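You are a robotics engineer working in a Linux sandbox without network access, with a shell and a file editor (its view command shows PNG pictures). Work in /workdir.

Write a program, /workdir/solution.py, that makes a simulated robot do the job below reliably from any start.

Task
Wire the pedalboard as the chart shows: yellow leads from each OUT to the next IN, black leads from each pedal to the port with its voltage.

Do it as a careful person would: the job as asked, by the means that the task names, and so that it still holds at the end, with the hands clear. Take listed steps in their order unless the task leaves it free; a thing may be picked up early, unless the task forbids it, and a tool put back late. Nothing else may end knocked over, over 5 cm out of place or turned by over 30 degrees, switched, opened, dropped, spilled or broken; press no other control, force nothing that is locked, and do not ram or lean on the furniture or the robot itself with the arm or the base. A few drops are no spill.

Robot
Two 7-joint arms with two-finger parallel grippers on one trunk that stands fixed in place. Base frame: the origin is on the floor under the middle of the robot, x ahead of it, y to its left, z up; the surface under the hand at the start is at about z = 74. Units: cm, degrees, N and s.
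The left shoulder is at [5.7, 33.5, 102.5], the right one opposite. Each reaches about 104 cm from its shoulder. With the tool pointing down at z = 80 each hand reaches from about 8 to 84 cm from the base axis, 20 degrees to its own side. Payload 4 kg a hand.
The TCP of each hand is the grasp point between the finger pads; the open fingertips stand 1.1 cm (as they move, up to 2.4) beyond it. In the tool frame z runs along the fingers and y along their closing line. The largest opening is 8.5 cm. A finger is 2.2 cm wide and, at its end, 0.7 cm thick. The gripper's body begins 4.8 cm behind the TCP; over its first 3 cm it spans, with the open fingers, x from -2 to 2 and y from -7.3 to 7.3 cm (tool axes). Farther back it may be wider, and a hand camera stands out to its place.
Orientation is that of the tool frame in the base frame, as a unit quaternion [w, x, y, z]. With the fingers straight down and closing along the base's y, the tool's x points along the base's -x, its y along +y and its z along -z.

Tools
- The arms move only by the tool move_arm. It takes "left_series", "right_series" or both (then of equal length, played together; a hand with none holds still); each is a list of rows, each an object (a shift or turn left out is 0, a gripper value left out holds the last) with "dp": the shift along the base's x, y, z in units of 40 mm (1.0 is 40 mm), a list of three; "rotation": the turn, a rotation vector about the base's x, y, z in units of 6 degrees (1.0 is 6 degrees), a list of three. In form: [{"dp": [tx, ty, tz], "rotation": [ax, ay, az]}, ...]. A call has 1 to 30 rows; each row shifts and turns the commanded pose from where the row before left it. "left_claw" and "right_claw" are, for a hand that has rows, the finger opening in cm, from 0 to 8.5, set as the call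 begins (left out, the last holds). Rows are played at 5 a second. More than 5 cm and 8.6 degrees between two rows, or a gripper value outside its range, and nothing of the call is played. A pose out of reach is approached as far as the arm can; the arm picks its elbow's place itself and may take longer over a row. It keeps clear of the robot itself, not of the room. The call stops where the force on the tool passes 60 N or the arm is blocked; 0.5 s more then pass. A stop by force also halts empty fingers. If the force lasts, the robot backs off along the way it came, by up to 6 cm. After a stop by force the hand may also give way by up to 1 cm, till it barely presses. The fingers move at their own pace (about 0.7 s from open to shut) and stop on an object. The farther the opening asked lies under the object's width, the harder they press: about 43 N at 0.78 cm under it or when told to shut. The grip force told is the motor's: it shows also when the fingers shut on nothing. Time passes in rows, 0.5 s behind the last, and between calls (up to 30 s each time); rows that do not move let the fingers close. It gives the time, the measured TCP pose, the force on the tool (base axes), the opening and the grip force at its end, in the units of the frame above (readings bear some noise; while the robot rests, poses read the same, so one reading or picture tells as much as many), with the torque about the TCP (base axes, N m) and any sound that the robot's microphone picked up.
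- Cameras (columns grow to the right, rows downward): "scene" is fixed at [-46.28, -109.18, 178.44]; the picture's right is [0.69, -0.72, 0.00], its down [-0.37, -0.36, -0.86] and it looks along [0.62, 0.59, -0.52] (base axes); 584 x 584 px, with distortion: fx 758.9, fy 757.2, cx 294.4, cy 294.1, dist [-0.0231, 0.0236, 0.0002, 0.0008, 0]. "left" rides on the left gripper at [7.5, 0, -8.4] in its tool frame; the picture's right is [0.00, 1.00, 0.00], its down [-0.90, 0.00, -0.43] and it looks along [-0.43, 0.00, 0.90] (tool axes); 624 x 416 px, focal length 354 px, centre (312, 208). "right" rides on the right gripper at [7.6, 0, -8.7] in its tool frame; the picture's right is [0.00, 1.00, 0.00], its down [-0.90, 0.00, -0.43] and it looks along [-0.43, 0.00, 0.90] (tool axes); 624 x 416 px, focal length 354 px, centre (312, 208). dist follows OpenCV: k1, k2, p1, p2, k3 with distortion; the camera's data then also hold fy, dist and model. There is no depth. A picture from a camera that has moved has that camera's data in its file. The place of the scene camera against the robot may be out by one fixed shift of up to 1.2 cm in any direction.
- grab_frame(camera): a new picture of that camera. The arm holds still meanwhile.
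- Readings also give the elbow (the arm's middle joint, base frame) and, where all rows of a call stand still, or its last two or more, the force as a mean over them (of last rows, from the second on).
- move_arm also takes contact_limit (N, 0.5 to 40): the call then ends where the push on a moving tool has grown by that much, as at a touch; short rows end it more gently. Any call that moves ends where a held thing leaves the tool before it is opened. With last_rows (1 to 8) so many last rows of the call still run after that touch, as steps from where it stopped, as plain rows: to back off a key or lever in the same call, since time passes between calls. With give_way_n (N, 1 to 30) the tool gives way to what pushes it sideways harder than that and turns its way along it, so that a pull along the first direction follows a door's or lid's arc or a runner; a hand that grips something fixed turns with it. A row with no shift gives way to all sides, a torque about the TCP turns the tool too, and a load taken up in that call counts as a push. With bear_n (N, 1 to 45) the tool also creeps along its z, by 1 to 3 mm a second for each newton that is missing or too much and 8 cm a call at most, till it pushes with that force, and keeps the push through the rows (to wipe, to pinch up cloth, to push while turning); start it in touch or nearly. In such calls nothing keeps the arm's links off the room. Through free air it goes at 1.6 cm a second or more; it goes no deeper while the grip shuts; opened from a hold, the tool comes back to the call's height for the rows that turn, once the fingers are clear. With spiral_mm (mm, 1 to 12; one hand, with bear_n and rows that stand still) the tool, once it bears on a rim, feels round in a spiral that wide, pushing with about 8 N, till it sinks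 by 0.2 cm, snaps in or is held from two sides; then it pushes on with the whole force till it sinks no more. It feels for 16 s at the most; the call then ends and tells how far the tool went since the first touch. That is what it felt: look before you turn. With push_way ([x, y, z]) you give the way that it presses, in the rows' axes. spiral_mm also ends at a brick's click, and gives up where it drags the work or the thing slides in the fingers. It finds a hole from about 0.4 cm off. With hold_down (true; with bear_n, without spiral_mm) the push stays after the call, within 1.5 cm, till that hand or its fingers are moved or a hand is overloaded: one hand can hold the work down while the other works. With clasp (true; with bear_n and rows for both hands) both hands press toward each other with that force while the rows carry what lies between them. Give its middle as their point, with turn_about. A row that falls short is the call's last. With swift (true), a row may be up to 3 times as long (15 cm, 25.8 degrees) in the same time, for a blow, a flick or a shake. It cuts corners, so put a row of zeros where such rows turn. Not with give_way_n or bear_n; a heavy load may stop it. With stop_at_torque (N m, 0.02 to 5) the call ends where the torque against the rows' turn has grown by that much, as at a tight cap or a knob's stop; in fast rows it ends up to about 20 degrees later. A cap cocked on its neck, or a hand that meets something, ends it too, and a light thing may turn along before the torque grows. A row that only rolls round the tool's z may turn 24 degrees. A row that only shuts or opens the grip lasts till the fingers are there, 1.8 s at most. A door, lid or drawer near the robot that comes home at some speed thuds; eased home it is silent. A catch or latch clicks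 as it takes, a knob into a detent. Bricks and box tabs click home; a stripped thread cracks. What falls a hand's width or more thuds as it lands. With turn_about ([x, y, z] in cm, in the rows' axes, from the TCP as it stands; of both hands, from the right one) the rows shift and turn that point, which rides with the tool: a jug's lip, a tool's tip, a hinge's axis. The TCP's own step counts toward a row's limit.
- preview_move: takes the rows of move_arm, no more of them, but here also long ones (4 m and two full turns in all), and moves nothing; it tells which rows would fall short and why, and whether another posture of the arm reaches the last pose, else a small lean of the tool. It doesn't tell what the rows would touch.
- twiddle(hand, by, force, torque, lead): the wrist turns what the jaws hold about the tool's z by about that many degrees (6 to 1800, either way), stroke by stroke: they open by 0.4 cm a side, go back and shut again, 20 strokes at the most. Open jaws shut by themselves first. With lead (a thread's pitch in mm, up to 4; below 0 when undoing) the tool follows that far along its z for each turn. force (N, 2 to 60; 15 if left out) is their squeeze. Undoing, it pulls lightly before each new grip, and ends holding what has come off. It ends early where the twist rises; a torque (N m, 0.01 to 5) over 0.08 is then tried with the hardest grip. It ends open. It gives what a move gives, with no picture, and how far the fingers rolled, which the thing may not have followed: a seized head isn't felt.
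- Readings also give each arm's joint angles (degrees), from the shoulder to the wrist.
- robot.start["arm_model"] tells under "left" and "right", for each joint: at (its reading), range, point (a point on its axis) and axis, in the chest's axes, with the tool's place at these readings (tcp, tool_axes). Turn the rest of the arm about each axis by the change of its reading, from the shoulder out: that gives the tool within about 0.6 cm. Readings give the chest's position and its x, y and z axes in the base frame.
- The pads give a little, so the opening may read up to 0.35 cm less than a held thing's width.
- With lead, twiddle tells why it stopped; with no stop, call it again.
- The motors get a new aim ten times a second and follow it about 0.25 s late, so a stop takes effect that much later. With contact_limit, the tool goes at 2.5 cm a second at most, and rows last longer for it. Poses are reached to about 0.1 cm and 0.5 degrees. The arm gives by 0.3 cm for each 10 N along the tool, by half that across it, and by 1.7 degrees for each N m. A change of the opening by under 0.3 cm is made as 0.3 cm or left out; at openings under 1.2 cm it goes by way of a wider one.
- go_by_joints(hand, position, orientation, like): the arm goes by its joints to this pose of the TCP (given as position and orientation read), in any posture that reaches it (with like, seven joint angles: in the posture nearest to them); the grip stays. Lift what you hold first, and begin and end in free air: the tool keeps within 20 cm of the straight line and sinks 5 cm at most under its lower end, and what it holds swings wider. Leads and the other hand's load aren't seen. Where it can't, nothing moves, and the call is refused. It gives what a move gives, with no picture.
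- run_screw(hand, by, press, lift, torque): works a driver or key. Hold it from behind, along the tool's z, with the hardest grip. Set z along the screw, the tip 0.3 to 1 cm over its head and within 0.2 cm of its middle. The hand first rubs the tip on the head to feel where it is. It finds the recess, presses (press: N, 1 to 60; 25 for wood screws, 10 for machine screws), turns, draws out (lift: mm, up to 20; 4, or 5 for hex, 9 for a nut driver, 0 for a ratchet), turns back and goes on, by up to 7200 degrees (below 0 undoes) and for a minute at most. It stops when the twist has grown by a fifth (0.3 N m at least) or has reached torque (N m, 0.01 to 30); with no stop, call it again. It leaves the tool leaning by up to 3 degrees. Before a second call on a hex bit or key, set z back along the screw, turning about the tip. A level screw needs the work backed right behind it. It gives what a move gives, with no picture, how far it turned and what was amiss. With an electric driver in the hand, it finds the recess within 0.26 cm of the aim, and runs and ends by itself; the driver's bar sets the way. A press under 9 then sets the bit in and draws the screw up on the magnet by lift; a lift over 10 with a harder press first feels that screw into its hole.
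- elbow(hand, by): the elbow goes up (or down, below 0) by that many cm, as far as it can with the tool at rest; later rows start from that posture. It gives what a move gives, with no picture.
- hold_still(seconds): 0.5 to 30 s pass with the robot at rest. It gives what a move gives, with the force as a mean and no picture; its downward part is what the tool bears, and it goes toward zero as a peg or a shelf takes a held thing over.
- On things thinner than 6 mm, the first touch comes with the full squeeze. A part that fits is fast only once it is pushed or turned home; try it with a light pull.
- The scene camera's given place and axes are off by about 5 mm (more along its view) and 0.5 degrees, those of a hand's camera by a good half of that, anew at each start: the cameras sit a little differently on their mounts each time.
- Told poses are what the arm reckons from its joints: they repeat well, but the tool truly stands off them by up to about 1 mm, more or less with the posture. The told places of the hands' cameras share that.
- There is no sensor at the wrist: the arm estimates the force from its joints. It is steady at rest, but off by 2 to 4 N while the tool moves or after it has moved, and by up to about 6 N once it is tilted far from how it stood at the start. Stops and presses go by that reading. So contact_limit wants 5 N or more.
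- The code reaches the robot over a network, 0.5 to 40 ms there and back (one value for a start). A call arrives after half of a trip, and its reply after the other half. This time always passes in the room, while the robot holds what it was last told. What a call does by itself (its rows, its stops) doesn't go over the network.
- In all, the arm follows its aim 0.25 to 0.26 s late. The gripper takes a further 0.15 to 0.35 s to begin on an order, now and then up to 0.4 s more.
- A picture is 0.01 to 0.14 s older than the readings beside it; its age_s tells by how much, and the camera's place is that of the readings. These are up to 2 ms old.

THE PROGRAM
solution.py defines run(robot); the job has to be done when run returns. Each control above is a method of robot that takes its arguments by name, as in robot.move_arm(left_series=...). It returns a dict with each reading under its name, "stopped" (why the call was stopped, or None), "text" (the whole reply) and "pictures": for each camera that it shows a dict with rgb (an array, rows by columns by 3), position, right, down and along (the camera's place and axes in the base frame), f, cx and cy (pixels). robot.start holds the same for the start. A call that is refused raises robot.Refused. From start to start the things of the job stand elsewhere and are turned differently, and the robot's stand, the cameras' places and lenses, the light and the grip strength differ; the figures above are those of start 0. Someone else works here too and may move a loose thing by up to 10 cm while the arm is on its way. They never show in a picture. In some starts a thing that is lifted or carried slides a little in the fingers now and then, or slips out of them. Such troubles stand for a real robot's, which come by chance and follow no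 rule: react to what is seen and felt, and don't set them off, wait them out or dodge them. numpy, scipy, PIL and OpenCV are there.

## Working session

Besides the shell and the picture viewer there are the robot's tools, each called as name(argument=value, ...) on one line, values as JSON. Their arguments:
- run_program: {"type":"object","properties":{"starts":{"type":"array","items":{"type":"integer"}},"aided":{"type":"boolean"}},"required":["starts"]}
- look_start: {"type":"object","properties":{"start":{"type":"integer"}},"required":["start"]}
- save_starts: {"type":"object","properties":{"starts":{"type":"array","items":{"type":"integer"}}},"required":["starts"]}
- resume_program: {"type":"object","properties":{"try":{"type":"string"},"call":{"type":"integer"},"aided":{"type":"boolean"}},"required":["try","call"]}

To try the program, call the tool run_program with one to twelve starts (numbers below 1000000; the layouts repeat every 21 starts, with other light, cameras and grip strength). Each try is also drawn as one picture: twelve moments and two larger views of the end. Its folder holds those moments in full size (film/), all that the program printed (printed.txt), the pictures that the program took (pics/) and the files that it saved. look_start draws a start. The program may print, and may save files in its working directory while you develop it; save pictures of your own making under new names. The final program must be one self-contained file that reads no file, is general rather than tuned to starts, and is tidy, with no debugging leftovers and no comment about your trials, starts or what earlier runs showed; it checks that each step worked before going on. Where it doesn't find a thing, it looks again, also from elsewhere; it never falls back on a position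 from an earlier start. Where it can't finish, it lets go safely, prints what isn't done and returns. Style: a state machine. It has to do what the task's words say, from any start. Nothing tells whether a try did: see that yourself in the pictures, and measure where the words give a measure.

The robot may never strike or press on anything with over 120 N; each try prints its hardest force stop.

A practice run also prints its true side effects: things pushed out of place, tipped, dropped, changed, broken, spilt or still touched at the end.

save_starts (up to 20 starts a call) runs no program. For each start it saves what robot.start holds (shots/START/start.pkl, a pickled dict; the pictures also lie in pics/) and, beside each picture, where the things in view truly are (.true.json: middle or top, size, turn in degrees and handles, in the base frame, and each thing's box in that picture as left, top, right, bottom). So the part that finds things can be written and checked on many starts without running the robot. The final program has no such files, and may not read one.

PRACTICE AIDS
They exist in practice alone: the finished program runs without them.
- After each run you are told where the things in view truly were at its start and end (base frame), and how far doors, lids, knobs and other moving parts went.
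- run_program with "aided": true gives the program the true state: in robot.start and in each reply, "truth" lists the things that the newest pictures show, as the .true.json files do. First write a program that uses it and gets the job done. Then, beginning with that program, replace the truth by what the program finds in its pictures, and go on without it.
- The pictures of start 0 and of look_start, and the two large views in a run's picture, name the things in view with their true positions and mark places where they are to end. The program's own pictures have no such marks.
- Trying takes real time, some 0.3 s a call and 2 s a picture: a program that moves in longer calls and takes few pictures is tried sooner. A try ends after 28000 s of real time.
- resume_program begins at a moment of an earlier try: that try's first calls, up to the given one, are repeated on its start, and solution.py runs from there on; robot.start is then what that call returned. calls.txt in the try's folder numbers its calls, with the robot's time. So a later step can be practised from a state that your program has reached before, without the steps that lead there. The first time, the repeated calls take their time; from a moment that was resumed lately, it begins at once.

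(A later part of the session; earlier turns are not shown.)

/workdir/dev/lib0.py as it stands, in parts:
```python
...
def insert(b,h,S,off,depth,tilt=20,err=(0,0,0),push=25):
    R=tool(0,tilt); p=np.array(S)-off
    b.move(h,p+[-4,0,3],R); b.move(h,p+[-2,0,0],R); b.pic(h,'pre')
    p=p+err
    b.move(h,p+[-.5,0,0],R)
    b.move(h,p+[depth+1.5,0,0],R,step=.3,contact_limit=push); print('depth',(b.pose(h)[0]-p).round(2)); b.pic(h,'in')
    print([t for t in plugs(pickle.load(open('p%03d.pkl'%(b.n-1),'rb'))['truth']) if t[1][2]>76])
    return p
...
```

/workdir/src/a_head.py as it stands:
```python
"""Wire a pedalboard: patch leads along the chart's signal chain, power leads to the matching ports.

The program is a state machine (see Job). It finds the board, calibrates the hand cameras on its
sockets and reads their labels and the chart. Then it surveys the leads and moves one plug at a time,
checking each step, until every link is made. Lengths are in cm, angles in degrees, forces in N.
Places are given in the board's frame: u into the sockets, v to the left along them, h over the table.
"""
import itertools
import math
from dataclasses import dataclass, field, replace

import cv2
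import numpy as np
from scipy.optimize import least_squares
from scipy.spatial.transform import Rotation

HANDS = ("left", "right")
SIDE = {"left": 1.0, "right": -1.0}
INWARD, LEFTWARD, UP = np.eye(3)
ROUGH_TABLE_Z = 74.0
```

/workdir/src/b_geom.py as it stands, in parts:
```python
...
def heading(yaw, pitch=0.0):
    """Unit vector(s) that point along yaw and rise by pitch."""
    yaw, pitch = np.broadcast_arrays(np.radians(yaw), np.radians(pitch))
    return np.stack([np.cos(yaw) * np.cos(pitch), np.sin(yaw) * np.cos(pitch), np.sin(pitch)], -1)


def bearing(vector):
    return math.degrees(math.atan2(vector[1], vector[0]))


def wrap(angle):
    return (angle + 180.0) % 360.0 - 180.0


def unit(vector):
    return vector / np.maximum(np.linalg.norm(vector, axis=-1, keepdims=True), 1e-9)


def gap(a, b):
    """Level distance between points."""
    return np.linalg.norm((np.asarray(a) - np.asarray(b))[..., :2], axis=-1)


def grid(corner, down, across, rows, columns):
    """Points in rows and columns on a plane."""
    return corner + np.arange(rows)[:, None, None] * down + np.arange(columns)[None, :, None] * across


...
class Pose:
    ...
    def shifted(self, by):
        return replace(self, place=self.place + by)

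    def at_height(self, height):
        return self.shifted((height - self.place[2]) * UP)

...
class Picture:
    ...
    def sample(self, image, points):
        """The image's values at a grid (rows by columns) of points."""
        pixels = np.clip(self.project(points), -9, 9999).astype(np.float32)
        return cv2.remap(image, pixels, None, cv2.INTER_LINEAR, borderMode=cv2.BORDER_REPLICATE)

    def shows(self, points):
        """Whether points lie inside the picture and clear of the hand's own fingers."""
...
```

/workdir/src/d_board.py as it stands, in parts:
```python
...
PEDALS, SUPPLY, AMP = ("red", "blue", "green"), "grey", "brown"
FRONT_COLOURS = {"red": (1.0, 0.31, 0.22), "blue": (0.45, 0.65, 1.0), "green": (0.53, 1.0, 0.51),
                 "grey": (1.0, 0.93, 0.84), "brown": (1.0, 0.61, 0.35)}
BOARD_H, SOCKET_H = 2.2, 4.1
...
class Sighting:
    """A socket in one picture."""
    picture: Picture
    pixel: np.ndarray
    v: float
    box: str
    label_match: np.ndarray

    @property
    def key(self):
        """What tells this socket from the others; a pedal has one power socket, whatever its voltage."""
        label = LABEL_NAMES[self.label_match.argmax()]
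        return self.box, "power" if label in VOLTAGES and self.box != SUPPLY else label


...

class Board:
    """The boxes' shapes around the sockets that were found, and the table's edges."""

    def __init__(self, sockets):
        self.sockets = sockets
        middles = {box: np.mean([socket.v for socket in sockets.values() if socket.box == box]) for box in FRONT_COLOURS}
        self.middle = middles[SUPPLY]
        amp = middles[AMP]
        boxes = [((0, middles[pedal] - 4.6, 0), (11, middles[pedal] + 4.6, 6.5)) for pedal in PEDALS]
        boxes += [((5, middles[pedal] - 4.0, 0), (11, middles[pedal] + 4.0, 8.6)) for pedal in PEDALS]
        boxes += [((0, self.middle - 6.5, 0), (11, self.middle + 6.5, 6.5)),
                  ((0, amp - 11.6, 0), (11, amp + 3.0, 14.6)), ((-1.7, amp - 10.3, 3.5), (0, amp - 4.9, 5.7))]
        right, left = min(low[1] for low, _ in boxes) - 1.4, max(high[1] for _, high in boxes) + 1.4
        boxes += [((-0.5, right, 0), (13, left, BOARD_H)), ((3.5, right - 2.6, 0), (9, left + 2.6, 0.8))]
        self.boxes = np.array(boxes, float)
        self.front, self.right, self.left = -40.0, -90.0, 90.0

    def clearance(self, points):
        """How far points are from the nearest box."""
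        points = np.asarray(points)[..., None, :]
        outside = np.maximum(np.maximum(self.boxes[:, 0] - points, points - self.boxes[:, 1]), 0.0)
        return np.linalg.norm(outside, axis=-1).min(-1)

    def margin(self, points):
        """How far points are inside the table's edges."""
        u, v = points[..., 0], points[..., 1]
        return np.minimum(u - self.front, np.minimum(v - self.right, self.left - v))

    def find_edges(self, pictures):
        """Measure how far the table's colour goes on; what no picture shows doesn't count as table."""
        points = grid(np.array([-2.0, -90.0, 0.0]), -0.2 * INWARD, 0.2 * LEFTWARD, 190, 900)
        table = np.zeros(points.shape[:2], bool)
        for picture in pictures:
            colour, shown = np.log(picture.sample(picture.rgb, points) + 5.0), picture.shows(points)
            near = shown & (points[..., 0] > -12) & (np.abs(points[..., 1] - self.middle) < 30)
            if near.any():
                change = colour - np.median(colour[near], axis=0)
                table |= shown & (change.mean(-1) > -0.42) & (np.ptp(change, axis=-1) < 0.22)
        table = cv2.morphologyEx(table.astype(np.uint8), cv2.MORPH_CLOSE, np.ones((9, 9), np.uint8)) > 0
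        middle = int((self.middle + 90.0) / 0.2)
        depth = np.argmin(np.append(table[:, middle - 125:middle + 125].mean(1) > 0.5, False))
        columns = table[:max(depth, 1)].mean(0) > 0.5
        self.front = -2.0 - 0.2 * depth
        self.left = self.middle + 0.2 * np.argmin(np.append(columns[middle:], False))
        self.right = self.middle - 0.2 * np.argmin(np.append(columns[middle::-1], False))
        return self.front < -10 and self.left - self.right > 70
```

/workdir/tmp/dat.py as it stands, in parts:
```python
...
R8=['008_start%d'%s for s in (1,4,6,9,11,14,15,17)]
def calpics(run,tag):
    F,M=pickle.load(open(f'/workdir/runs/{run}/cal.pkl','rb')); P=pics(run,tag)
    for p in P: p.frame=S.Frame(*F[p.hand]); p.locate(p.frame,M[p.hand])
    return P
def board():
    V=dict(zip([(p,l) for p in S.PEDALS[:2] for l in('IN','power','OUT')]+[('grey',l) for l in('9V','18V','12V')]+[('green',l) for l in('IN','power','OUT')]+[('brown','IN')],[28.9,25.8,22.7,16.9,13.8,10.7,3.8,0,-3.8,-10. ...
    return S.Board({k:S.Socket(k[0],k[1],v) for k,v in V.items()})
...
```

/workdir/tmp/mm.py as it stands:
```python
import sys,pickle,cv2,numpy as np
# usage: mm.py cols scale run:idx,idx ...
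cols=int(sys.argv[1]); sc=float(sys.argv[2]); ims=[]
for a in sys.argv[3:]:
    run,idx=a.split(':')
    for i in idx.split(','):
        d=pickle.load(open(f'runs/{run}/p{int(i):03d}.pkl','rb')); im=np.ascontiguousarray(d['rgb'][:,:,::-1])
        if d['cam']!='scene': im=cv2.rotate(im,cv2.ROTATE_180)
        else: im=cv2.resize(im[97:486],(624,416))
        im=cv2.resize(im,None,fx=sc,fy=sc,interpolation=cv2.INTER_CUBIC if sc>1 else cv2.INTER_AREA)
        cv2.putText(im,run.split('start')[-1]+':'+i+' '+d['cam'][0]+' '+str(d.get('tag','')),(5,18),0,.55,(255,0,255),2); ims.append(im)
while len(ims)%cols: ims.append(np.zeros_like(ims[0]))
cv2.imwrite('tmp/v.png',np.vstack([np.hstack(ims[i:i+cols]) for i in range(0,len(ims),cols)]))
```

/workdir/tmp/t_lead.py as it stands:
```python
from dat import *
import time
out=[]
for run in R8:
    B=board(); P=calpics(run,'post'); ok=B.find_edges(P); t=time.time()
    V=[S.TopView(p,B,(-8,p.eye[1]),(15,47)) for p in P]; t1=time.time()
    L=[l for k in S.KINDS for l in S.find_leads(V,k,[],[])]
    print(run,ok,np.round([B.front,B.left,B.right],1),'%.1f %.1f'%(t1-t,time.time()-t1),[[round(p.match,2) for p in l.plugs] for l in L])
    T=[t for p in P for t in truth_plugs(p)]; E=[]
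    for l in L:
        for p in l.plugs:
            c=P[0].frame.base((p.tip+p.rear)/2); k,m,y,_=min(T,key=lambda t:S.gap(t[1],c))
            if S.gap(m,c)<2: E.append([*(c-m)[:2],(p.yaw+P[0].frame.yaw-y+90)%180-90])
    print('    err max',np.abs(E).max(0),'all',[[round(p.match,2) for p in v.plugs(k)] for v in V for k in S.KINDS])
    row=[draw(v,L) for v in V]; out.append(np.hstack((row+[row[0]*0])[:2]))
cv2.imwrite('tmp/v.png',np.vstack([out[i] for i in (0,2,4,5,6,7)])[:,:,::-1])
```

```bash
cd /workdir && grep -h wall runs/00[2-6]_start0/printed.txt | head -30; ls -la --time-style=full-iso runs/008_start1 runs/007_start0 | awk '{print $7,$9}' | head -60; cat runs/008_start1/calls.txt | cut -c1-100 | head -40; tail -5 runs/007_start0/calls.txt | cut -c1-150
```

```text
t=1.7 left at [57.99 20.   91.99] err [-0.01  0.   -0.01] rot [ 0.1 -0.1 -0.1] q [-20  41 -62 100  61  54 115] F [-2.4, -3.0, 0.4] op 8.52 0.1 stop None wall 1.4 []
pic 0 left  wall 1.0
t=3.1 left at [63.95 18.02 82.93] err [-0.05  0.02 -0.07] rot [-0.2  0.2 -0. ] q [-12  54 -53  93  70  50 111] F [-1.5, -2.6, 1.5] op 8.52 0.0 stop None wall 1.2 []
pic 1 left  wall 0.9
t=4.5 left at [64.09  8.04 83.07] err [0.09 0.04 0.07] rot [ 0.2 -0.1  0. ] q [  1  57 -52  84  70  56 106] F [-1.3, -2.9, 0.2] op 8.52 0.1 stop None wall 1.0 []
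pic 2 left  wall 0.8
t=5.8 left at [63.99 -2.99 82.93] err [-0.01  0.01 -0.07] rot [-0.   0.4  0.1] q [ 15  62 -50  69  67  62 106] F [-0.5, -2.5, 0.2] op 8.52 0.0 stop None wall 0.9 []
pic 3 left  wall 1.1
t=8.9 left at [54.9  29.97 98.04] err [-0.1  -0.03  0.04] rot [-0.2 -0.2 -0.2] q [-44  35 -74 104  51  56 132] F [-0.3, -3.5, -0.4] op 8.52 0.1 stop None wall 1.9 []
t=10.3 right at [ 58.   -14.97  92.06] err [0.   0.03 0.06] rot [ 0.  -0.2 -0.2] q [  5  31 -28  97  36  42 128] F [2.4, 1.1, 1.3] op 8.52 0.0 stop None wall 0.9 []
pic 4 right  wall 0.8
t=12.1 right at [63.99 -2.91 82.96] err [-0.01  0.09 -0.04] rot [-0.2  0.2  0.3] q [ 20  50 -23  78  42  44 119] F [0.4, -1.0, -0.8] op 8.52 0.0 stop None wall 1.1 []
pic 5 right  wall 0.9
t=13.6 right at [ 63.98 -14.1   83.01] err [-0.02 -0.1   0.01] rot [ 0.1 -0.   0. ] q [  8  45 -23  91  44  35 124] F [1.4, 0.8, 0.5] op 8.52 0.0 stop None wall 0.9 []
pic 6 right  wall 0.6
t=14.9 right at [ 63.98 -23.91  83.06] err [-0.02  0.09  0.06] rot [ 0.2 -0.   0. ] q [ -6  43 -26  97  44  31 133] F [0.2, 0.3, -0.3] op 8.52 0.1 stop None wall 0.9 []
pic 7 right  wall 0.9
pic 8 scene  wall 0.9
t=16.9 right at [ 54.98 -30.06  97.88] err [-0.02 -0.06 -0.12] rot [-0.4  0.1  0.1] q [-27  21 -41 104  26  43 153] F [1.0, -1.5, -0.1] op 8.52 0.1 stop None wall 1.8 []
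t=30.5 left at [54.99 29.97 98.09] err [ 0.04 -0.01  0.01] rot [ 0.1 -0.4  0.7] q [  -7   37  -40   80 -140  -84 -129] F [-0.8, -1.9, 0.3] op 8.52 0.1 stop None wall 4.1 []
t=34.2 left at [54.97 29.98 98.13] err [0.02 0.   0.05] rot [ 0.2 -0.1 -0.2] q [ -43   33  -72  103 -130  -54  -47] F [-0.9, -3.3, 0.7] op 8.52 0.0 stop None wall 3.4 []
t=37.7 left at [54.93 29.98 98.06] err [-0.02  0.   -0.02] rot [ 0.  -0.1 -0.2] q [ -46   64  -96   82 -131  -86   50] F [0.1, -1.3, -0.4] op 8.52 0.0 stop None wall 3.9 []
t=41.4 left at [54.89 29.93 98.16] err [-0.06 -0.05  0.08] rot [-0.3  0.1  0.2] q [ -43   33  -72  103 -131  -54  -46] F [-0.8, -3.5, 2.1] op 8.52 0.1 stop None wall 3.3 []
t=55.3 right at [ 55.06 -29.97  97.83] err [ 0.    0.07 -0.03] rot [-0.2 -0.1 -0.1] q [ -45   50  -75   82 -150  -74   64] F [1.5, 1.5, 0.3] op 8.52 0.1 stop None wall 3.8 []
t=58.9 right at [ 55.03 -30.07  97.94] err [-0.03 -0.03  0.08] rot [-0.1 -0.3 -0.2] q [ -27   21  -42  104 -153  -43  -28] F [-0.7, 0.1, 0.8] op 8.52 0.0 stop None wall 3.3 []
t=62.4 right at [ 55.09 -29.98  97.67] err [ 0.03  0.06 -0.19] rot [ 0.1 -0.3  0.1] q [   7   32  -14   81 -153  -76 -118] F [1.6, -0.7, 0.1] op 8.52 0.1 stop None wall 3.9 []
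t=65.9 right at [ 55.02 -30.05  97.82] err [-0.04 -0.01 -0.04] rot [-0.6  0.1  0. ] q [ -26   21  -41  104 -154  -43  -27] F [0.5, 0.1, -0.1] op 8.52 0.1 stop None wall 3.2 []
pic 9 scene  wall 1.5
t=0.9 left at [49.94 28.01 99.97] err [-0.06  0.01 -0.03] rot [0.1 0.2 0. ] q [-42  35 -78  98  42  70 135] F [0.7, -3.8, -0.4] op 8.52 0.1 stop None wall 0.8 []
t=12.4 left at [49.93 27.99 99.96] err [-0.01 -0.02 -0.01] rot [ 0.4  0.1 -0.1] q [ -41   33  -76   98 -140  -68  -44] F [-0.1, -2.5, -0.3] op 8.52 0.0 stop None wall 0.0 []
 
 
16:24:54.403386674 .
16:42:07.843430263 ..
00:00:00.000000000 calls.txt
16:24:54.387386673 film
00:00:00.000000000 film.png
16:19:00.367068952 p000.pkl
16:19:06.496954276 p001.pkl
16:19:23.028931951 p002.pkl
16:19:32.139373082 p003.pkl
16:19:38.670092838 p004.pkl
16:19:51.710134545 p005.pkl
16:19:59.611001966 p006.pkl
16:20:12.798370278 p007.pkl
16:20:20.558691429 p008.pkl
16:20:33.170185660 p009.pkl
16:20:41.122450127 p010.pkl
16:20:54.523376556 p011.pkl
16:20:57.811711655 p012.pkl
16:21:09.435377185 p013.pkl
16:21:15.456845135 p014.pkl
16:21:30.359058674 p015.pkl
16:21:47.247049943 p016.pkl
16:21:58.593675489 p017.pkl
16:22:19.733637550 p018.pkl
16:22:28.943710477 p019.pkl
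16:23:04.948833580 p020.pkl
16:23:12.654225871 p021.pkl
16:23:45.833344273 p022.pkl
16:23:51.824809658 p023.pkl
16:24:35.315623455 p024.pkl
16:24:40.447787516 p025.pkl
16:24:42.723045424 p026.pkl
16:24:43.626797930 pics
16:24:42.723045424 printed.txt
16:18:31.407802958 solution.py
 
 
 
16:45:19.471438345 .
16:42:07.843430263 ..
16:46:02.320338792 cal.pkl
00:00:00.000000000 calls.txt
16:42:36.879431488 film
00:00:00.000000000 film.png
16:41:59.200273499 p000.pkl
16:41:59.927229739 p001.pkl
16:42:03.048614652 p002.pkl
16:42:03.642370247 p003.pkl
16:42:06.894340072 p004.pkl
16:42:08.166779673 p005.pkl
16:42:10.290565142 p006.pkl
16:42:11.007430396 p007.pkl
16:42:13.391430497 p008.pkl
16:42:14.320477724 p009.pkl
16:42:17.698758910 p010.pkl
16:42:18.499992753 p011.pkl
16:42:21.551630376 p012.pkl
16:42:22.363427737 p013.pkl
1 10.4 s go_by_joints
2 24.3 s go_by_joints
3 25.6 s move_arm
4 25.6 s grab_frame
5 25.7 s grab_frame
6 27.4 s move_arm
7 27.4 s grab_frame
8 27.4 s grab_frame
9 29.2 s move_arm
10 29.3 s grab_frame
11 29.3 s grab_frame
12 30.4 s move_arm
13 30.4 s grab_frame
14 30.4 s grab_frame
15 31.7 s move_arm
16 31.8 s grab_frame
17 31.8 s grab_frame
18 34.0 s move_arm
19 34.0 s grab_frame
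20 34.1 s grab_frame
21 35.4 s move_arm
22 35.4 s grab_frame
23 35.5 s grab_frame
24 37.8 s move_arm
25 37.8 s grab_frame
26 37.9 s grab_frame
27 37.9 s grab_frame
89 184.4 s move_arm
90 184.4 s grab_frame
91 186.1 s move_arm
92 186.1 s grab_frame
93 186.1 s grab_frame
```

```bash
cd /workdir && cat > tmp/t_ledge.py <<'E'
from dat import *
for run in R8[:5]:
    for p in calpics(run,'post')[:1]+calpics(run,'cal')[:2]:
        pts=S.grid(np.array([-3.,p.eye[1]-8,0]),.05*S.INWARD,.2*S.LEFTWARD,120,80)
        pr=np.median(p.sample(p.rgb,pts).max(-1),axis=1); g=np.diff(pr)
        print(run,p.d['tag'],p.hand,'ledge foot u=%.2f'%(-3+.05*(g.argmin()+.5)),pr[::10].round(), p.eye.round(1))
p=calpics(R8[0],'post')[0]
pts=S.grid(np.array([-17.,-10,0]),-.2*S.INWARD,.2*S.LEFTWARD,60,200); print(np.median(p.sample(p.rgb,pts),axis=1).round()[12:40].T)
pts=S.grid(np.array([-4.,50,0]),.2*S.LEFTWARD,-.2*S.INWARD,70,60); print(np.median(p.sample(p.rgb,pts),axis=1).round()[25:55].T)
E
python3 tmp/t_ledge.py; python3 tmp/mm.py 3 1 007_start0:1,2,3,13,14,15
```

```text
008_start1 post left ledge foot u=0.12 [178. 173. 207. 164. 162. 147. 149.  43.  46.  61. 107. 115.] [-34.2  15.9  48.8]
008_start1 cal left ledge foot u=0.18 [188. 197. 180. 183. 183. 174. 152.  49.  54.  56.  56. 103.] [-25.2  20.2  24.9]
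008_start1 cal right ledge foot u=0.18 [183. 180. 179. 177. 170. 160. 151.  41.  47.  49.  49.  86.] [-24.7 -15.5  24.5]
008_start4 post left ledge foot u=0.03 [211. 208. 205. 198. 184. 170. 140.  52.  55.  98. 143. 147.] [-33.9  16.5  48.4]
008_start4 cal left ledge foot u=0.23 [245. 246. 245. 239. 235. 228. 220.  60.  68.  73.  72. 114.] [-25.   20.7  24.6]
008_start4 cal right ledge foot u=0.12 [189. 205. 204. 205. 197. 187. 188.  47.  55.  58.  57.  74.] [-25.2 -15.3  24.8]
008_start6 post left ledge foot u=0.12 [149. 157. 177. 146. 139. 133. 116.  37.  37.  64.  87.  88.] [-33.    3.4  48.4]
008_start6 cal left ledge foot u=0.23 [139. 131. 204. 153. 146. 130. 121.  34.  38.  40.  44.  72.] [-24.2   7.7  24.6]
008_start6 cal right ledge foot u=0.18 [167. 167. 169. 166. 159. 150. 134.  38.  43.  44.  51.  77.] [-23.5 -27.9  25. ]
008_start9 post left ledge foot u=0.08 [143. 140. 135. 131. 124. 115.  85.  36.  37.  71.  96.  99.] [-31.5  14.5  45.1]
008_start9 cal left ledge foot u=0.23 [146. 146. 146. 143. 140. 134. 117.  35.  38.  40.  43.  70.] [-25.2  18.   24.5]
008_start9 cal right ledge foot u=0.18 [174. 177. 175. 172. 166. 156. 148.  41.  47.  50.  50.  64.] [-25.1 -17.3  24.5]
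008_start11 post left ledge foot u=-0.02 [169. 154. 156. 158. 152. 139.  86.  44.  46.  86. 113. 115.] [-30.9  16.6  45.3]
008_start11 cal left ledge foot u=0.18 [218. 189. 194. 193. 186. 175. 166.  48.  54.  58.  59. 104.] [-24.6  20.4  24.8]
008_start11 cal right ledge foot u=0.18 [183. 183. 180. 177. 173. 160. 151.  45.  49.  51.  52.  82.] [-24.4 -15.5  24.1]
[[238. 238. 239. 239. 239. 239. 238. 246. 195. 159. 168. 160. 146. 142. 143. 142. 143. 142. 143. 142. 144. 143. 143. 144. 145. 145. 144. 144.]
 [199. 199. 200. 200. 200. 200. 200. 204. 149. 113. 123. 120. 116. 116. 118. 117. 117. 116. 117. 117. 118. 117. 117. 118. 119. 119. 118. 119.]
 [150. 150. 151. 151. 151. 151. 151. 154.  98.  64.  75.  78.  86.  92.  93.  92.  93.  92.  93.  92.  93.  93.  94.  94.  94.  95.  94.  94.]]
[[231. 232. 232. 231. 232. 231. 231. 231. 230. 229. 228. 228. 231. 229. 123. 119. 119. 121. 121. 121. 119. 120. 119. 122. 120. 120. 119. 122. 121. 117.]
 [191. 193. 192. 191. 192. 192. 192. 192. 191. 190. 189. 189. 192. 195.  96.  95.  97.  98.  99.  99.  97.  98.  96.  99.  98.  97.  97. 100.  98.  95.]
 [142. 143. 143. 143. 143. 142. 142. 143. 142. 140. 140. 140. 146. 154.  66.  71.  75.  76.  77.  77.  75.  77.  74.  77.  76.  76.  75.  77.  76.  74.]]
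```

View /workdir/tmp/v.png

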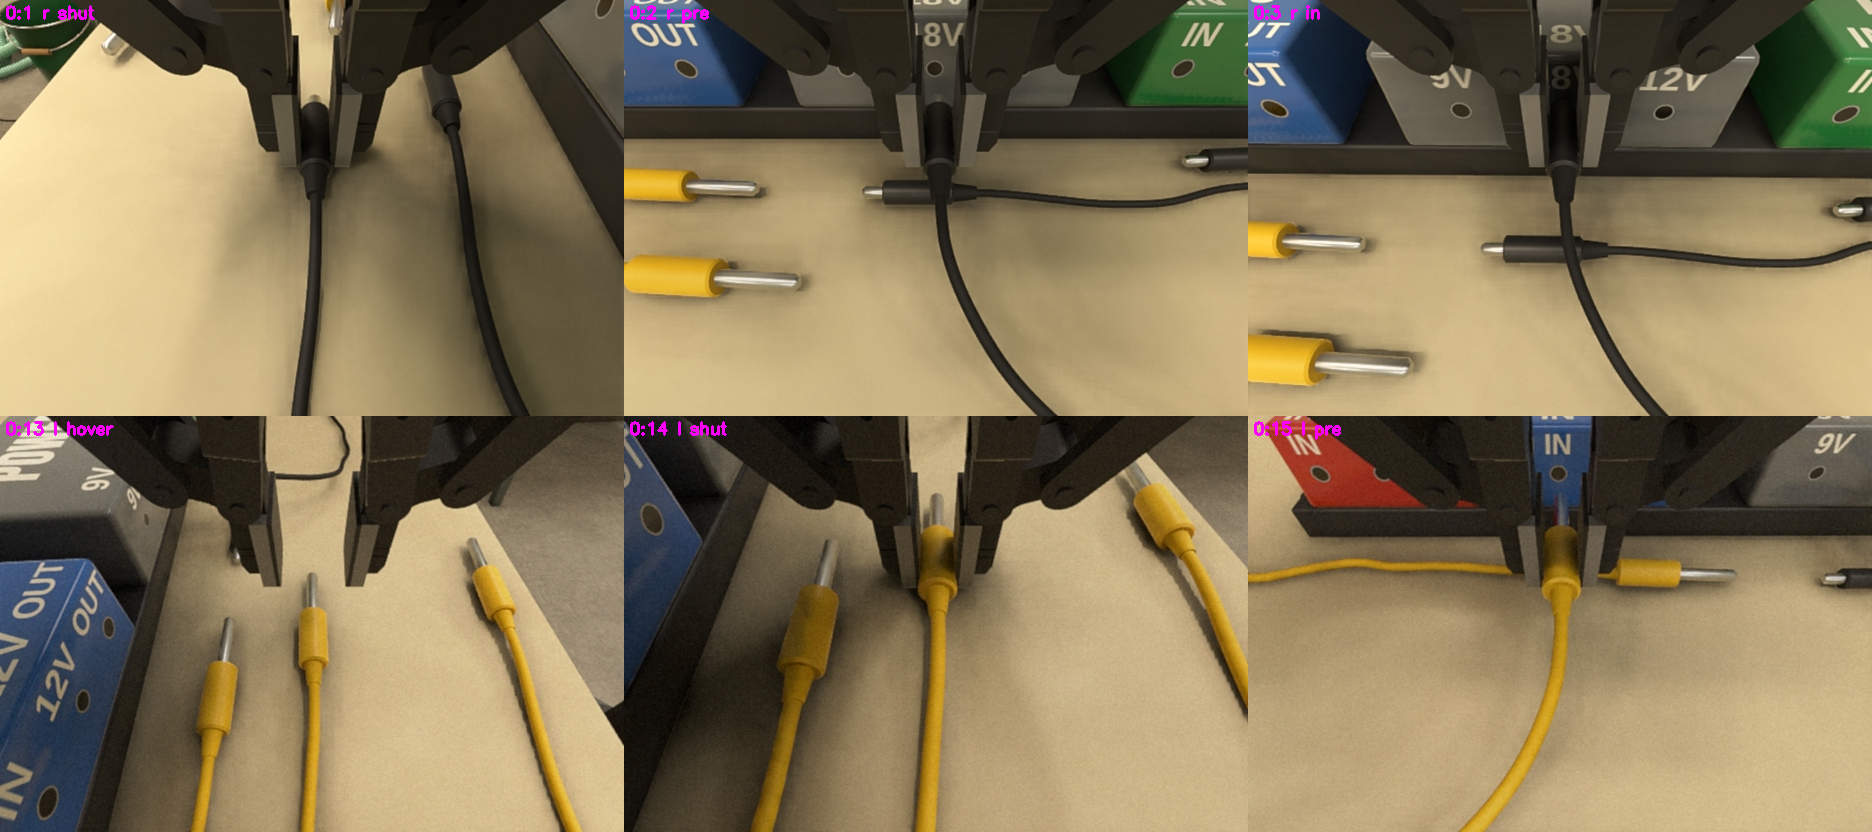

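```bash
cd /workdir && df -h . | tail -1; ls runs/008_start1/pics | head -8; du -sh runs/008_start1/pics
python3 - <<'E'
import re
s=open('src/d_board.py').read()
i=s.index('class Board:')
s=s[:i]+'''class Board:
    """The boxes' shapes around the sockets that were found, and the table's edges."""

    def __init__(self, sockets):
        self.sockets = sockets
        middles = {box: np.mean([socket.v for socket in sockets.values() if socket.box == box]) for box in FRONT_COLOURS}
        self.middle = middles[SUPPLY]
        amp = middles[AMP]
        boxes = [((0, middles[pedal] - 4.6, BOARD_H), (11, middles[pedal] + 4.6, 6.5)) for pedal in PEDALS]
        boxes += [((5, middles[pedal] - 4.0, 6.5), (11, middles[pedal] + 4.0, 8.6)) for pedal in PEDALS]
        boxes += [((0, self.middle - 6.5, BOARD_H), (11, self.middle + 6.5, 6.5)),
                  ((0, amp - 11.6, BOARD_H), (11, amp + 3.0, 14.6)), ((-1.7, amp - 10.3, 3.5), (0, amp - 4.9, 5.7))]
        right, left = min(low[1] for low, _ in boxes) - 1.4, max(high[1] for _, high in boxes) + 1.4
        boxes += [((-0.4, right, 0.4), (13, left, BOARD_H)), ((3.5, right - 2.6, 0), (9, left + 2.6, 0.8))]
        self.boxes = np.array(boxes, float)
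        self.skin = np.vstack([box_skin(low, high) for low, high in self.boxes])
        self.front = self.right = self.left = None

    def clearance(self, points):
        """How far points are from the nearest box."""
        points = np.asarray(points)[..., None, :]
        outside = np.maximum(np.maximum(self.boxes[:, 0] - points, points - self.boxes[:, 1]), 0.0)
        return np.linalg.norm(outside, axis=-1).min(-1)

    def margin(self, points):
        """How far points are inside the table's edges."""
        u, v = points[..., 0], points[..., 1]
        return np.minimum(u - self.front, np.minimum(v - self.right, self.left - v))

    def find_edges(self, pictures):
        """Measure how far the table goes on; False if the pictures show too little of it."""
        self.front = -10.0 - table_reach(pictures, (-10.0, self.middle - 45.0), -INWARD, 90.0 * LEFTWARD)
        self.left, self.right = (
            self.middle + side * (30.0 + table_reach(pictures, (-2.0, self.middle + side * 30.0), side * LEFTWARD,
                                                     (self.front + 3.0) * INWARD)) for side in (1.0, -1.0))
        return self.front < -14.0 and self.left - self.right > 90.0


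def box_skin(low, high):
    """Points about 1 cm apart on a box's front, top and sides."""
    points = np.stack(np.meshgrid(*(np.linspace(a, b, int(b - a) + 2) for a, b in zip(low, high))), -1).reshape(-1, 3)
    return points[(points[:, :2] == low[:2]).any(1) | (points[:, 1:] == high[1:]).any(1)]


def table_reach(pictures, corner, outward, across):
    """How far outward from a line on the table its colour ends, or the view of it."""
    points = grid(np.append(corner, 0.0), 0.2 * outward, across / 100, 250, 100)
    steps, shown = np.zeros((2, 247, 100), bool)
    for picture in pictures:
        colour, inside = np.log(picture.sample(picture.rgb, points) + 5.0), picture.shows(points)
        inside = inside[3:] & inside[:-3]
        steps |= inside & (np.abs(colour[3:] - colour[:-3]).max(-1) > 0.15)
        shown |= inside
    ends = (steps.sum(1) > 0.8 * shown.sum(1)) | (shown.mean(1) < 0.3)
    return 0.2 * (np.argmax(np.append(ends, True)) + 2)
'''
open('src/d_board.py','w').write(s)
s=open('src/a_head.py').read()
s=s.replace('''from dataclasses import dataclass, field, replace
''','''from dataclasses import dataclass, replace
from enum import Enum, auto
from functools import cached_property
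''').replace('from scipy.spatial.transform','from scipy.spatial import cKDTree\nfrom scipy.spatial.transform')
open('src/a_head.py','w').write(s)
s=open('src/b_geom.py').read()
s=s.replace('''    @property
    def axes(self):
        return Rotation.from_euler''','''    @cached_property
    def axes(self):
        return Rotation.from_euler''').replace('''    return math.degrees(math.atan2(vector[1], vector[0]))''','''    return np.degrees(np.arctan2(vector[..., 1], vector[..., 0]))''')
s=s.replace('''def wrap(angle):
    return (angle + 180.0) % 360.0 - 180.0''','''def wrap(angle, around=0.0):
    return around + (angle - around + 180.0) % 360.0 - 180.0''')
s=s.replace('''def grid(corner''','''def lifted(points, height):
    """The points at another height."""
    return points + (height - points[..., 2:]) * UP


def grid(corner''').replace('''        return self.shifted((height - self.place[2]) * UP)''','''        return replace(self, place=lifted(self.place, height))''')
open('src/b_geom.py','w').write(s)
E
cat > src/e_leads.py <<'E'


# ---------------------------------------------------------------- the leads

BODY, RELIEF = 3.1, 1.0             # lengths of a plug's body and of the sleeve behind it


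@dataclass(frozen=True)
class Kind:
    """A kind of lead."""
    name: str
    tip: float                      # length of the metal tip
    radius: float
    sleeve_radius: float
    cable_radius: float
    cable_length: float


PATCH = Kind("yellow", 3.0, 0.7, 0.48, 0.27, 28.5)
POWER = Kind("black", 0.9, 0.55, 0.38, 0.175, 32.8)
KINDS = (PATCH, POWER)


@dataclass(frozen=True, eq=False)
class Piece:
    """A short straight piece of a lead's cable; match tells how well it was seen."""
    kind: Kind
    middle: np.ndarray
    yaw: float
    pitch: float = 0.0
    match: float = 1.0

    EXTENT = (-1.6, 1.6)            # how far along it pictures are compared

    @property
    def radius(self):
        return self.kind.cable_radius

    @property
    def cylinders(self):
        """Radius, back and front of each coloured part."""
        return [(self.radius, -9.0, 9.0)]

    @cached_property
    def axis(self):
        return heading(self.yaw, self.pitch)

    def at(self, ahead):
        return self.middle + np.multiply.outer(ahead, self.axis)

    def surroundings(self, step):
        """Distances along and across it at which pictures are compared."""
        width = self.radius + 0.6
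        return [values.ravel() for values in np.meshgrid(np.arange(*self.EXTENT, step),
                                                         np.linspace(-width, width, round(2 * width / step) + 1))]

    def render(self, eye, rays, blur):
        """How much of each ray from an eye it covers."""
        offset, slope = eye - self.middle, rays @ self.axis
        sine = np.sqrt(np.maximum(1 - slope ** 2, 1e-4))
        aside = np.abs(rays @ np.cross(self.axis, offset)) / sine
        along = (offset @ self.axis - (rays @ offset) * slope) / sine ** 2
        depth = -np.inf
        for radius, back, front in self.cylinders:
            bulge = np.sqrt(np.maximum(radius ** 2 - aside ** 2, 1e-4)) * np.abs(slope)
            depth = np.maximum(depth, np.minimum(radius - aside, np.minimum(front - along, along - back) * sine + bulge))
        return 0.5 + 0.5 * np.tanh(depth / blur)


@dataclass(frozen=True, eq=False)
class Plug(Piece):
    """A plug, by the middle of its body; socket is where it is seated, if anywhere."""
    socket: Socket = None

    EXTENT = (-3.3, 2.7)

    @classmethod
    def seated(cls, kind, socket):
        return cls(kind, socket.mouth - BODY / 2 * INWARD, 0.0, socket=socket)

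    @property
    def radius(self):
        return self.kind.radius

    @property
    def cylinders(self):
        return [(self.radius, -BODY / 2, BODY / 2), (self.kind.sleeve_radius - 0.04, -BODY / 2 - RELIEF / 2, 0.0),
                (self.kind.sleeve_radius - 0.11, -BODY / 2 - RELIEF, 0.0), (self.kind.cable_radius, -9.0, 0.0)]

    @property
    def tip(self):
        return self.at(BODY / 2 + self.kind.tip)

    @property
    def rear(self):
        return self.at(-BODY / 2 - RELIEF)


@dataclass(eq=False)
class Lead:
    """A cable's course, in steps of 1 cm from its first plug to its second; an unseen plug has no match."""
    kind: Kind
    plugs: list
    course: np.ndarray

    @property
    def sockets(self):
        return {plug.socket for plug in self.plugs} - {None}

    @cached_property
    def beads(self):
        """Balls that make up the lead: rows of u, v, h and radius."""
        kind, cable = self.kind, np.vstack([self.course, (self.course[1:] + self.course[:-1]) / 2])
        parts = [(cable, kind.cable_radius)]
        for plug in self.plugs:
            parts += [(plug.at(np.linspace(-1.3, 1.3, 6)), kind.radius), (plug.at(np.array([-2.0])), kind.sleeve_radius),
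                      (np.linspace(plug.at(1.8), plug.tip, 5), 0.3)]
        return np.vstack([np.insert(points, 3, radius, axis=1) for points, radius in parts])

    def far_plug(self, plug):
        return self.plugs[plug is self.plugs[0]]

    def pieces(self, plug):
        """What a hand might take to move a plug: pairs of a piece and how far it is behind that plug."""
        course = self.course if plug is self.plugs[0] else self.course[::-1]
        pieces = [(Piece(self.kind, course[step], bearing(course[step - 1] - course[step + 1])), step + BODY / 2 + RELIEF)
                  for step in range(2, len(course) - 2, 2)]
        far = self.far_plug(plug)
        return pieces + [(end, gap(end.middle, plug.middle)) for end in (plug, far) if end.match and not end.socket]


# ---------------------------------------------------------------- seeing the leads

BLIND_COST = 0.8                    # for a cm of cable that a picture can't show


def likeness(model, seen, weight, across):
    """How well what is seen (last axis) correlates with a model; something along one flank is partly forgiven."""
    best = 0.0
    for flank, price in ((0.0, 0.0), (1.0, 0.07), (-1.0, 0.07)):
        share = weight * ((across * flank <= 0) | (model > 0.5))
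        share = share / (share.sum(-1, keepdims=True) + 1e-6)
        a, b = (values - (share * values).sum(-1, keepdims=True) for values in (model, seen))
        spread = np.sqrt((share * a * a).sum(-1) * ((share * b * b).sum(-1) + 0.002) + 1e-9)
        best = np.maximum(best, (share * a * b).sum(-1) / spread - price)
    return best * ((weight * model).sum(-1) > 0.65 * model.sum())


class TopView:
    """A picture laid flat on the table, with maps of how much each spot looks like each kind of lead."""
    HEIGHT = 0.4

    def __init__(self, picture, board, middle, half_size, cell=0.1):
        self.picture, self.cell = picture, cell
        self.corner = np.array([middle[0] - half_size[0], middle[1] - half_size[1], self.HEIGHT])
        self.points = grid(self.corner, cell * INWARD, cell * LEFTWARD, *(int(2 * half / cell) for half in half_size))
        rgb = picture.sample(picture.rgb, self.points) + 1.0
        hidden = np.zeros(rgb.shape[:2], np.uint8)
        for low, high in board.boxes:
            corners = self.flatten(np.array(list(itertools.product(*zip(low, high)))))
            cv2.fillConvexPoly(hidden, cv2.convexHull(self.cells(corners).round().astype(np.int32)), 1)
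        valid = picture.shows(self.points) & (board.margin(self.points) > 0.3) & (hidden == 0)
        bare = np.where(valid[..., None], rgb, np.median(rgb[valid], axis=0) if valid.any() else 1.0)
        bare = cv2.resize(bare, None, fx=cell / 0.4, fy=cell / 0.4, interpolation=cv2.INTER_AREA)
        bare = cv2.medianBlur(np.clip(bare, 1, 255).astype(np.uint8), 15).astype(np.float32)
        red, _, blue = np.moveaxis(rgb / cv2.resize(cv2.blur(bare, (5, 5)), rgb.shape[1::-1]), -1, 0)
        self.valid = valid.astype(np.float32)
        self.maps = {PATCH: np.clip((red - blue) / np.maximum(red, 0.55) / 0.7, 0, 1) * self.valid,
                     POWER: np.clip((0.9 - np.maximum(red, blue)) / 0.6, 0, 1) * self.valid}

    def flatten(self, points, height=HEIGHT):
        """Where the camera's rays through points reach a height."""
        eye = self.picture.eye
        return eye + (points - eye) * (eye[2] - np.asarray(height))[..., None] / np.maximum(eye[2] - points[..., 2:], 1.0)

    def cells(self, points):
        return ((points[..., :2] - self.corner[:2]) / self.cell)[..., ::-1]

    def read(self, image, points, outside=0.0):
        """A map's values at flat points, given in rows and columns."""
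        return cv2.remap(image, self.cells(points).astype(np.float32), None, cv2.INTER_LINEAR,
                         borderMode=cv2.BORDER_CONSTANT, borderValue=outside)

    def search(self, guess, alongs, asides, turns):
        """The best match of a piece among its shifts and turns, taken to lie on the table."""
        along, across = guess.surroundings(0.2)
        model = replace(guess, middle=np.zeros(3), yaw=0.0, pitch=0.0).render(
            100 * UP, unit(np.stack([along, across, np.full_like(along, -100)], -1)), 0.15)
        ahead, aside, yaws = (values.ravel() for values in np.meshgrid(alongs, asides, guess.yaw + np.asarray(turns)))
        forward, sideways = heading(yaws), heading(yaws + 90.0)
        middles = self.flatten(guess.middle) + ahead[:, None] * forward + aside[:, None] * sideways
        points = middles[:, None] + along[:, None] * forward[:, None] + across[:, None] * sideways[:, None]
        match = likeness(model, self.read(self.maps[guess.kind], points), self.read(self.valid, points), across)
        best = np.argmax(match - 0.01 * (ahead ** 2 + aside ** 2))
        return replace(guess, middle=self.flatten(middles[best], guess.radius), yaw=yaws[best], pitch=0.0, match=match[best])

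    def plugs(self, kind):
        """What looks like loose plugs of a kind, best first."""
        thick = cv2.GaussianBlur(self.maps[kind], (0, 0), 0.4 / self.cell)
        peaks = (thick > 0.5) & (thick == cv2.dilate(thick, np.ones((int(1.2 / self.cell) | 1,) * 2, np.uint8)))
        found, kept = [], []
        for spot in self.points[peaks][np.argsort(-thick[peaks])[:40]]:
            if not any(gap(spot, self.flatten(plug.middle)) < 1.6 and plug.match > 0.92 for plug in found):
                plug = self.search(Plug(kind, spot, 0.0), np.arange(-1.2, 1.3, 0.4), (-0.3, 0.0, 0.3), range(-180, 180, 10))
                if plug.match > 0.6:
                    found.append(fit_piece(plug, [self], lying=True))
        for plug in sorted(found, key=lambda plug: -plug.match):
            if plug.match > 0.7 and not any(overlap(plug, better) for better in kept):
                kept.append(plug)
        return kept

    def trace(self, plug):
        """Smooth ways along the cable from a plug: for each cm the places, bearings, costs and parents."""
        kind = plug.kind
        sight = np.maximum(self.maps[kind] / (0.7 if kind is PATCH else 0.55), 0.6 * self.maps[KINDS[kind is PATCH]])
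        miss = np.where(self.valid, 3.0 * (1 - np.minimum(sight, 1)) ** 2, BLIND_COST).astype(np.float32)
        turns, asides = np.arange(-30.0, 31.0, 6.0), np.linspace(-0.6, 0.6, 7)
        places = self.flatten(plug.rear) + asides[:, None] * heading(plug.yaw + 90.0)
        steps = [(places, np.full(7, plug.yaw + 180.0), (asides / 0.4) ** 2, None)]
        for _ in range(int(kind.cable_length) + 8):
            places, bearings, costs, _ = steps[-1]
            bearings = bearings[:, None] + turns
            ahead = heading(bearings)
            costs = costs[:, None] + (turns / 22.0) ** 2 + sum(
                self.read(miss, places[:, None] + share * ahead, BLIND_COST) for share in (0.5, 1.0)) / 2
            places, bearings, costs = (places[:, None] + ahead).reshape(-1, 3), bearings.ravel(), costs.ravel()
            order = np.argsort(costs)
            cells = np.floor(np.column_stack([places[order, :2] / 0.25, bearings[order] / 12.0])) @ [1e6, 1e3, 1.0]
            best = order[np.sort(np.unique(cells, return_index=True)[1])[:400]]
            steps.append((places[best], bearings[best], costs[best], best // len(turns)))
        return steps

    def course(self, steps, step, index, plugs):
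        """The traced way that ends at a step's state, raised where it runs up to seated plugs."""
        points = []
        for places, _, _, parents in steps[step::-1]:
            points.append(places[index])
            index = index if parents is None else parents[index]
        rise = np.zeros(step + 1)
        for plug, away in zip(plugs, (np.arange(step + 1.0), np.arange(step, -1.0, -1))):
            rise = np.maximum(rise, bool(plug.socket) * np.cos(np.minimum(away, 16.0) * np.pi / 32) ** 2)
        radius = plugs[0].kind.cable_radius
        return self.flatten(np.array(points[::-1]), radius + rise * (SOCKET_H - radius))


def overlap(a, b):
    """Whether two plugs are the same thing seen twice."""
    return gap(a.at(np.array([-1.0, 0.0, 1.0]))[:, None], b.at(np.array([-1.0, 0.0, 1.0]))).min() < 0.8


def fit_piece(guess, views, lying=False):
    """The piece's pose that best explains the views; a lying piece is taken to be flat on the table."""
    along, across = guess.surroundings(1.2 * views[0].cell)
    around = guess.at(along) + across[:, None] * heading(guess.yaw + 90.0)
    patches = [(view, unit(around - view.picture.eye), view.read(view.maps[guess.kind], view.flatten(around)[None])[0],
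                view.read(view.valid, view.flatten(around)[None])[0]) for view in views]

    def pose(values):
        return replace(guess, middle=guess.middle + values[:3], yaw=guess.yaw + 10 * values[3],
                       pitch=guess.pitch + 10 * values[4])

    def misfit(values):
        piece, stiffness = pose(values), 30.0 if lying else 0.3
        return np.concatenate([
            *((values[5] * piece.render(view.picture.eye, rays, 1.4 * view.cell) - seen) * weight
              for view, rays, seen, weight in patches),
            stiffness * np.array([piece.middle[2] - piece.radius, piece.pitch / 10]), 0.1 * values[:4]])

    fitted = pose(least_squares(misfit, [0, 0, 0, 0, 0, 1.0], loss="cauchy", f_scale=0.3, max_nfev=12).x)
    return replace(fitted, match=min(likeness(fitted.render(view.picture.eye, rays, 1.4 * view.cell), seen, weight, across)
                                     for view, rays, seen, weight in patches))


def triangulate(views, pieces):
    """A piece that was found flat in each of two views, at the height where both agree."""
    heights = np.arange(pieces[0].radius, 7.0, 0.1)
    first, second = (view.flatten(piece.middle, heights) for view, piece in zip(views, pieces))
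    best = np.abs((first - second) @ heading(pieces[1].yaw + 90.0)).argmin()
    return replace(pieces[1], middle=second[best])


def join(view, steps, start, end):
    """The cheapest traced way from one plug to another: its cost, step and state."""
    seated = bool(start.socket) + bool(end.socket)
    length, spread = start.kind.cable_length + 1.5 * seated, 1.2 + seated
    goal, best = view.flatten(end.rear), (np.inf, 0, 0)
    for step in range(int(length - 3 * spread), len(steps)):
        places, bearings, costs, _ = steps[step]
        offset = goal - places
        ahead = np.clip(offset @ end.axis, -0.5, 0.5)
        total = (costs + (gap(offset, ahead[:, None] * end.axis) / (0.5 if end.socket else 0.35)) ** 2
                 + (wrap(bearings - end.yaw) / 25.0) ** 2 + ((step + ahead - length) / spread) ** 2)
        best = min(best, (total.min(), step, total.argmin()))
    return best


def find_leads(views, kind, seated, partners):
    """The leads of a kind; seated lists the sockets that hold its plugs, partners those meant to share a lead."""
    sightings = [(plug.match - 0.004 * gap(plug.middle, view.picture.eye), plug)
                 for view in views for plug in view.plugs(kind)]
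    plugs = [Plug.seated(kind, socket) for socket in seated]
    for _, plug in sorted(sightings, key=lambda sighting: -sighting[0]):
        if len(plugs) < 9 and not any(overlap(plug, known) for known in plugs):
            plugs.append(plug)
    traces = {(plug, view): view.trace(plug) for plug in plugs for view in views if view.picture.shows(plug.rear)}

    def worth(plug):
        return 30.0 if plug.socket else 20.0 + 80.0 * (plug.match - 0.9)

    options = []
    for a, b in itertools.combinations(plugs, 2):
        ways = [(*join(view, steps, start, end), view, start, end)
                for (plug, view), steps in traces.items() for start, end in ((a, b), (b, a)) if plug is start]
        if ways:
            cost, step, index, view, start, end = min(ways, key=lambda way: way[0])
            cost -= worth(a) + worth(b) + 12.0 * ({a.socket, b.socket} in partners)
            options.append((cost, Lead(kind, [start, end], view.course(traces[start, view], step, index, [start, end]))))
    for (plug, view), steps in traces.items():
        step = int(kind.cable_length)
        course = view.course(steps, step, 0, [plug])
        yaw = bearing(course[-1] - course[-3])
        unseen = Plug(kind, course[-1] + (RELIEF + BODY / 2) * heading(yaw), yaw, match=0.0)
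        options.append((steps[step][2][0] + 6.0 - worth(plug), Lead(kind, [plug, unseen], course)))
    options = sorted((option for option in options if option[0] < 0), key=lambda option: option[0])[:30]
    best_cost, best = 0.0, []
    for chosen in itertools.chain.from_iterable(itertools.combinations(options, count) for count in (1, 2, 3)):
        used = [plug for _, lead in chosen for plug in lead.plugs]
        cost = sum(cost for cost, _ in chosen)
        if cost < best_cost and len(set(used)) == len(used):
            best_cost, best = cost, [lead for _, lead in chosen]
    return best
E
sed -i 's/round(p.match,2)/round(float(p.match),2)/g' tmp/t_lead.py; python3 tmp/t_lead.py
```

```text
/dev/vda        252G  1.8G   80G   3% /
000_left.json
000_left.png
000_right.json
000_right.png
000_scene.json
000_scene.png
006_left.json
006_left.png
7.2M	runs/008_start1/pics
008_start1 True [-20.8  57.6 -62. ] 0.1 2.6 [[0.98, 0.97], [0.97, 0.97], [0.97, 0.96], [0.95, 0.93], [0.94, 0.93], [0.92, 0.94]]
    err max [0.09 0.23 2.16] all [[0.98, 0.97, 0.97, 0.97, 0.97, 0.96, 0.76, 0.75, 0.72, 0.72, 0.71, 0.71, 0.7], [0.91, 0.91, 0.89], [0.95, 0.94, 0.94], [0.95, 0.94, 0.94, 0.93, 0.93, 0.92]]
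008_start4 True [-20.8  57.6 -62. ] 0.1 1.5 [[0.98, 0.98], [0.98, 0.98], [0.98, 0.97], [0.92, 0.92], [0.91, 0.93], [0.89, 0.92]]
    err max [0.38 0.15 0.53] all [[0.98, 0.98, 0.98, 0.98, 0.98, 0.97], [0.92, 0.91, 0.89], [0.95, 0.95, 0.94], [0.93, 0.92, 0.92, 0.92, 0.91, 0.89]]
008_start6 True [-20.8  52.4 -42.8] 0.0 1.1 [[0.98, 0.99], [0.98, 0.98], [0.98, 0.98], [0.94, 0.0], [0.93, 0.0], [0.95, 0.0]]
    err max [ 0.77  0.92 11.5 ] all [[0.99, 0.98, 0.98, 0.98, 0.98, 0.98], [0.95, 0.94, 0.93, 0.84, 0.81, 0.74]]
008_start9 True [-21.   58.2 -62.2] 0.1 1.4 [[0.98, 0.98], [0.98, 0.98], [0.98, 0.98], [0.93, 0.93], [0.93, 0.9], [0.92, 0.88]]
    err max [0.91 0.66 1.34] all [[0.98, 0.98, 0.98, 0.98, 0.98, 0.98], [0.93, 0.91, 0.87], [0.95, 0.94], [0.93, 0.93, 0.93, 0.92, 0.9, 0.88]]
008_start11 True [-20.8  57.6 -61.6] 0.1 1.5 [[0.97, 0.97], [0.95, 0.98], [0.89, 0.95], [0.93, 0.96], [0.92, 0.93], [0.96, 0.82]]
    err max [0.5  0.24 1.32] all [[0.98, 0.97, 0.97, 0.95, 0.95, 0.89], [0.93, 0.92, 0.83], [0.95, 0.82, 0.72], [0.96, 0.96, 0.93, 0.92, 0.9, 0.82]]
008_start14 True [-20.8  57.4 -61.8] 0.1 1.6 [[0.98, 0.98], [0.98, 0.98], [0.9, 0.98], [0.94, 0.94], [0.92, 0.93], [0.92, 0.89]]
    err max [0.42 0.27 4.34] all [[0.98, 0.98, 0.98, 0.98, 0.98, 0.9, 0.8], [0.94, 0.93, 0.91], [0.95, 0.95, 0.77], [0.94, 0.94, 0.92, 0.92, 0.91, 0.89]]
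008_start15 True [-20.8  57.8 -62. ] 0.1 1.5 [[0.98, 0.99], [0.98, 0.97], [0.93, 0.98], [0.96, 0.96], [0.95, 0.89], [0.88, 0.96]]
    err max [0.22 0.33 0.76] all [[0.99, 0.98, 0.98, 0.98, 0.97, 0.93, 0.72], [0.92, 0.92, 0.77], [0.96, 0.95, 0.93], [0.96, 0.96, 0.96, 0.95, 0.89, 0.88]]
008_start17 True [-20.6  57.6 -61.8] 0.1 1.3 [[0.98, 0.98], [0.98, 0.97], [0.97, 0.98], [0.95, 0.94], [0.93, 0.95], [0.93, 0.95]]
    err max [0.32 0.61 0.93] all [[0.98, 0.98, 0.98, 0.98, 0.97, 0.97], [0.95, 0.94, 0.93], [0.95, 0.94, 0.94], [0.95, 0.95, 0.94, 0.94, 0.93, 0.85]]
```

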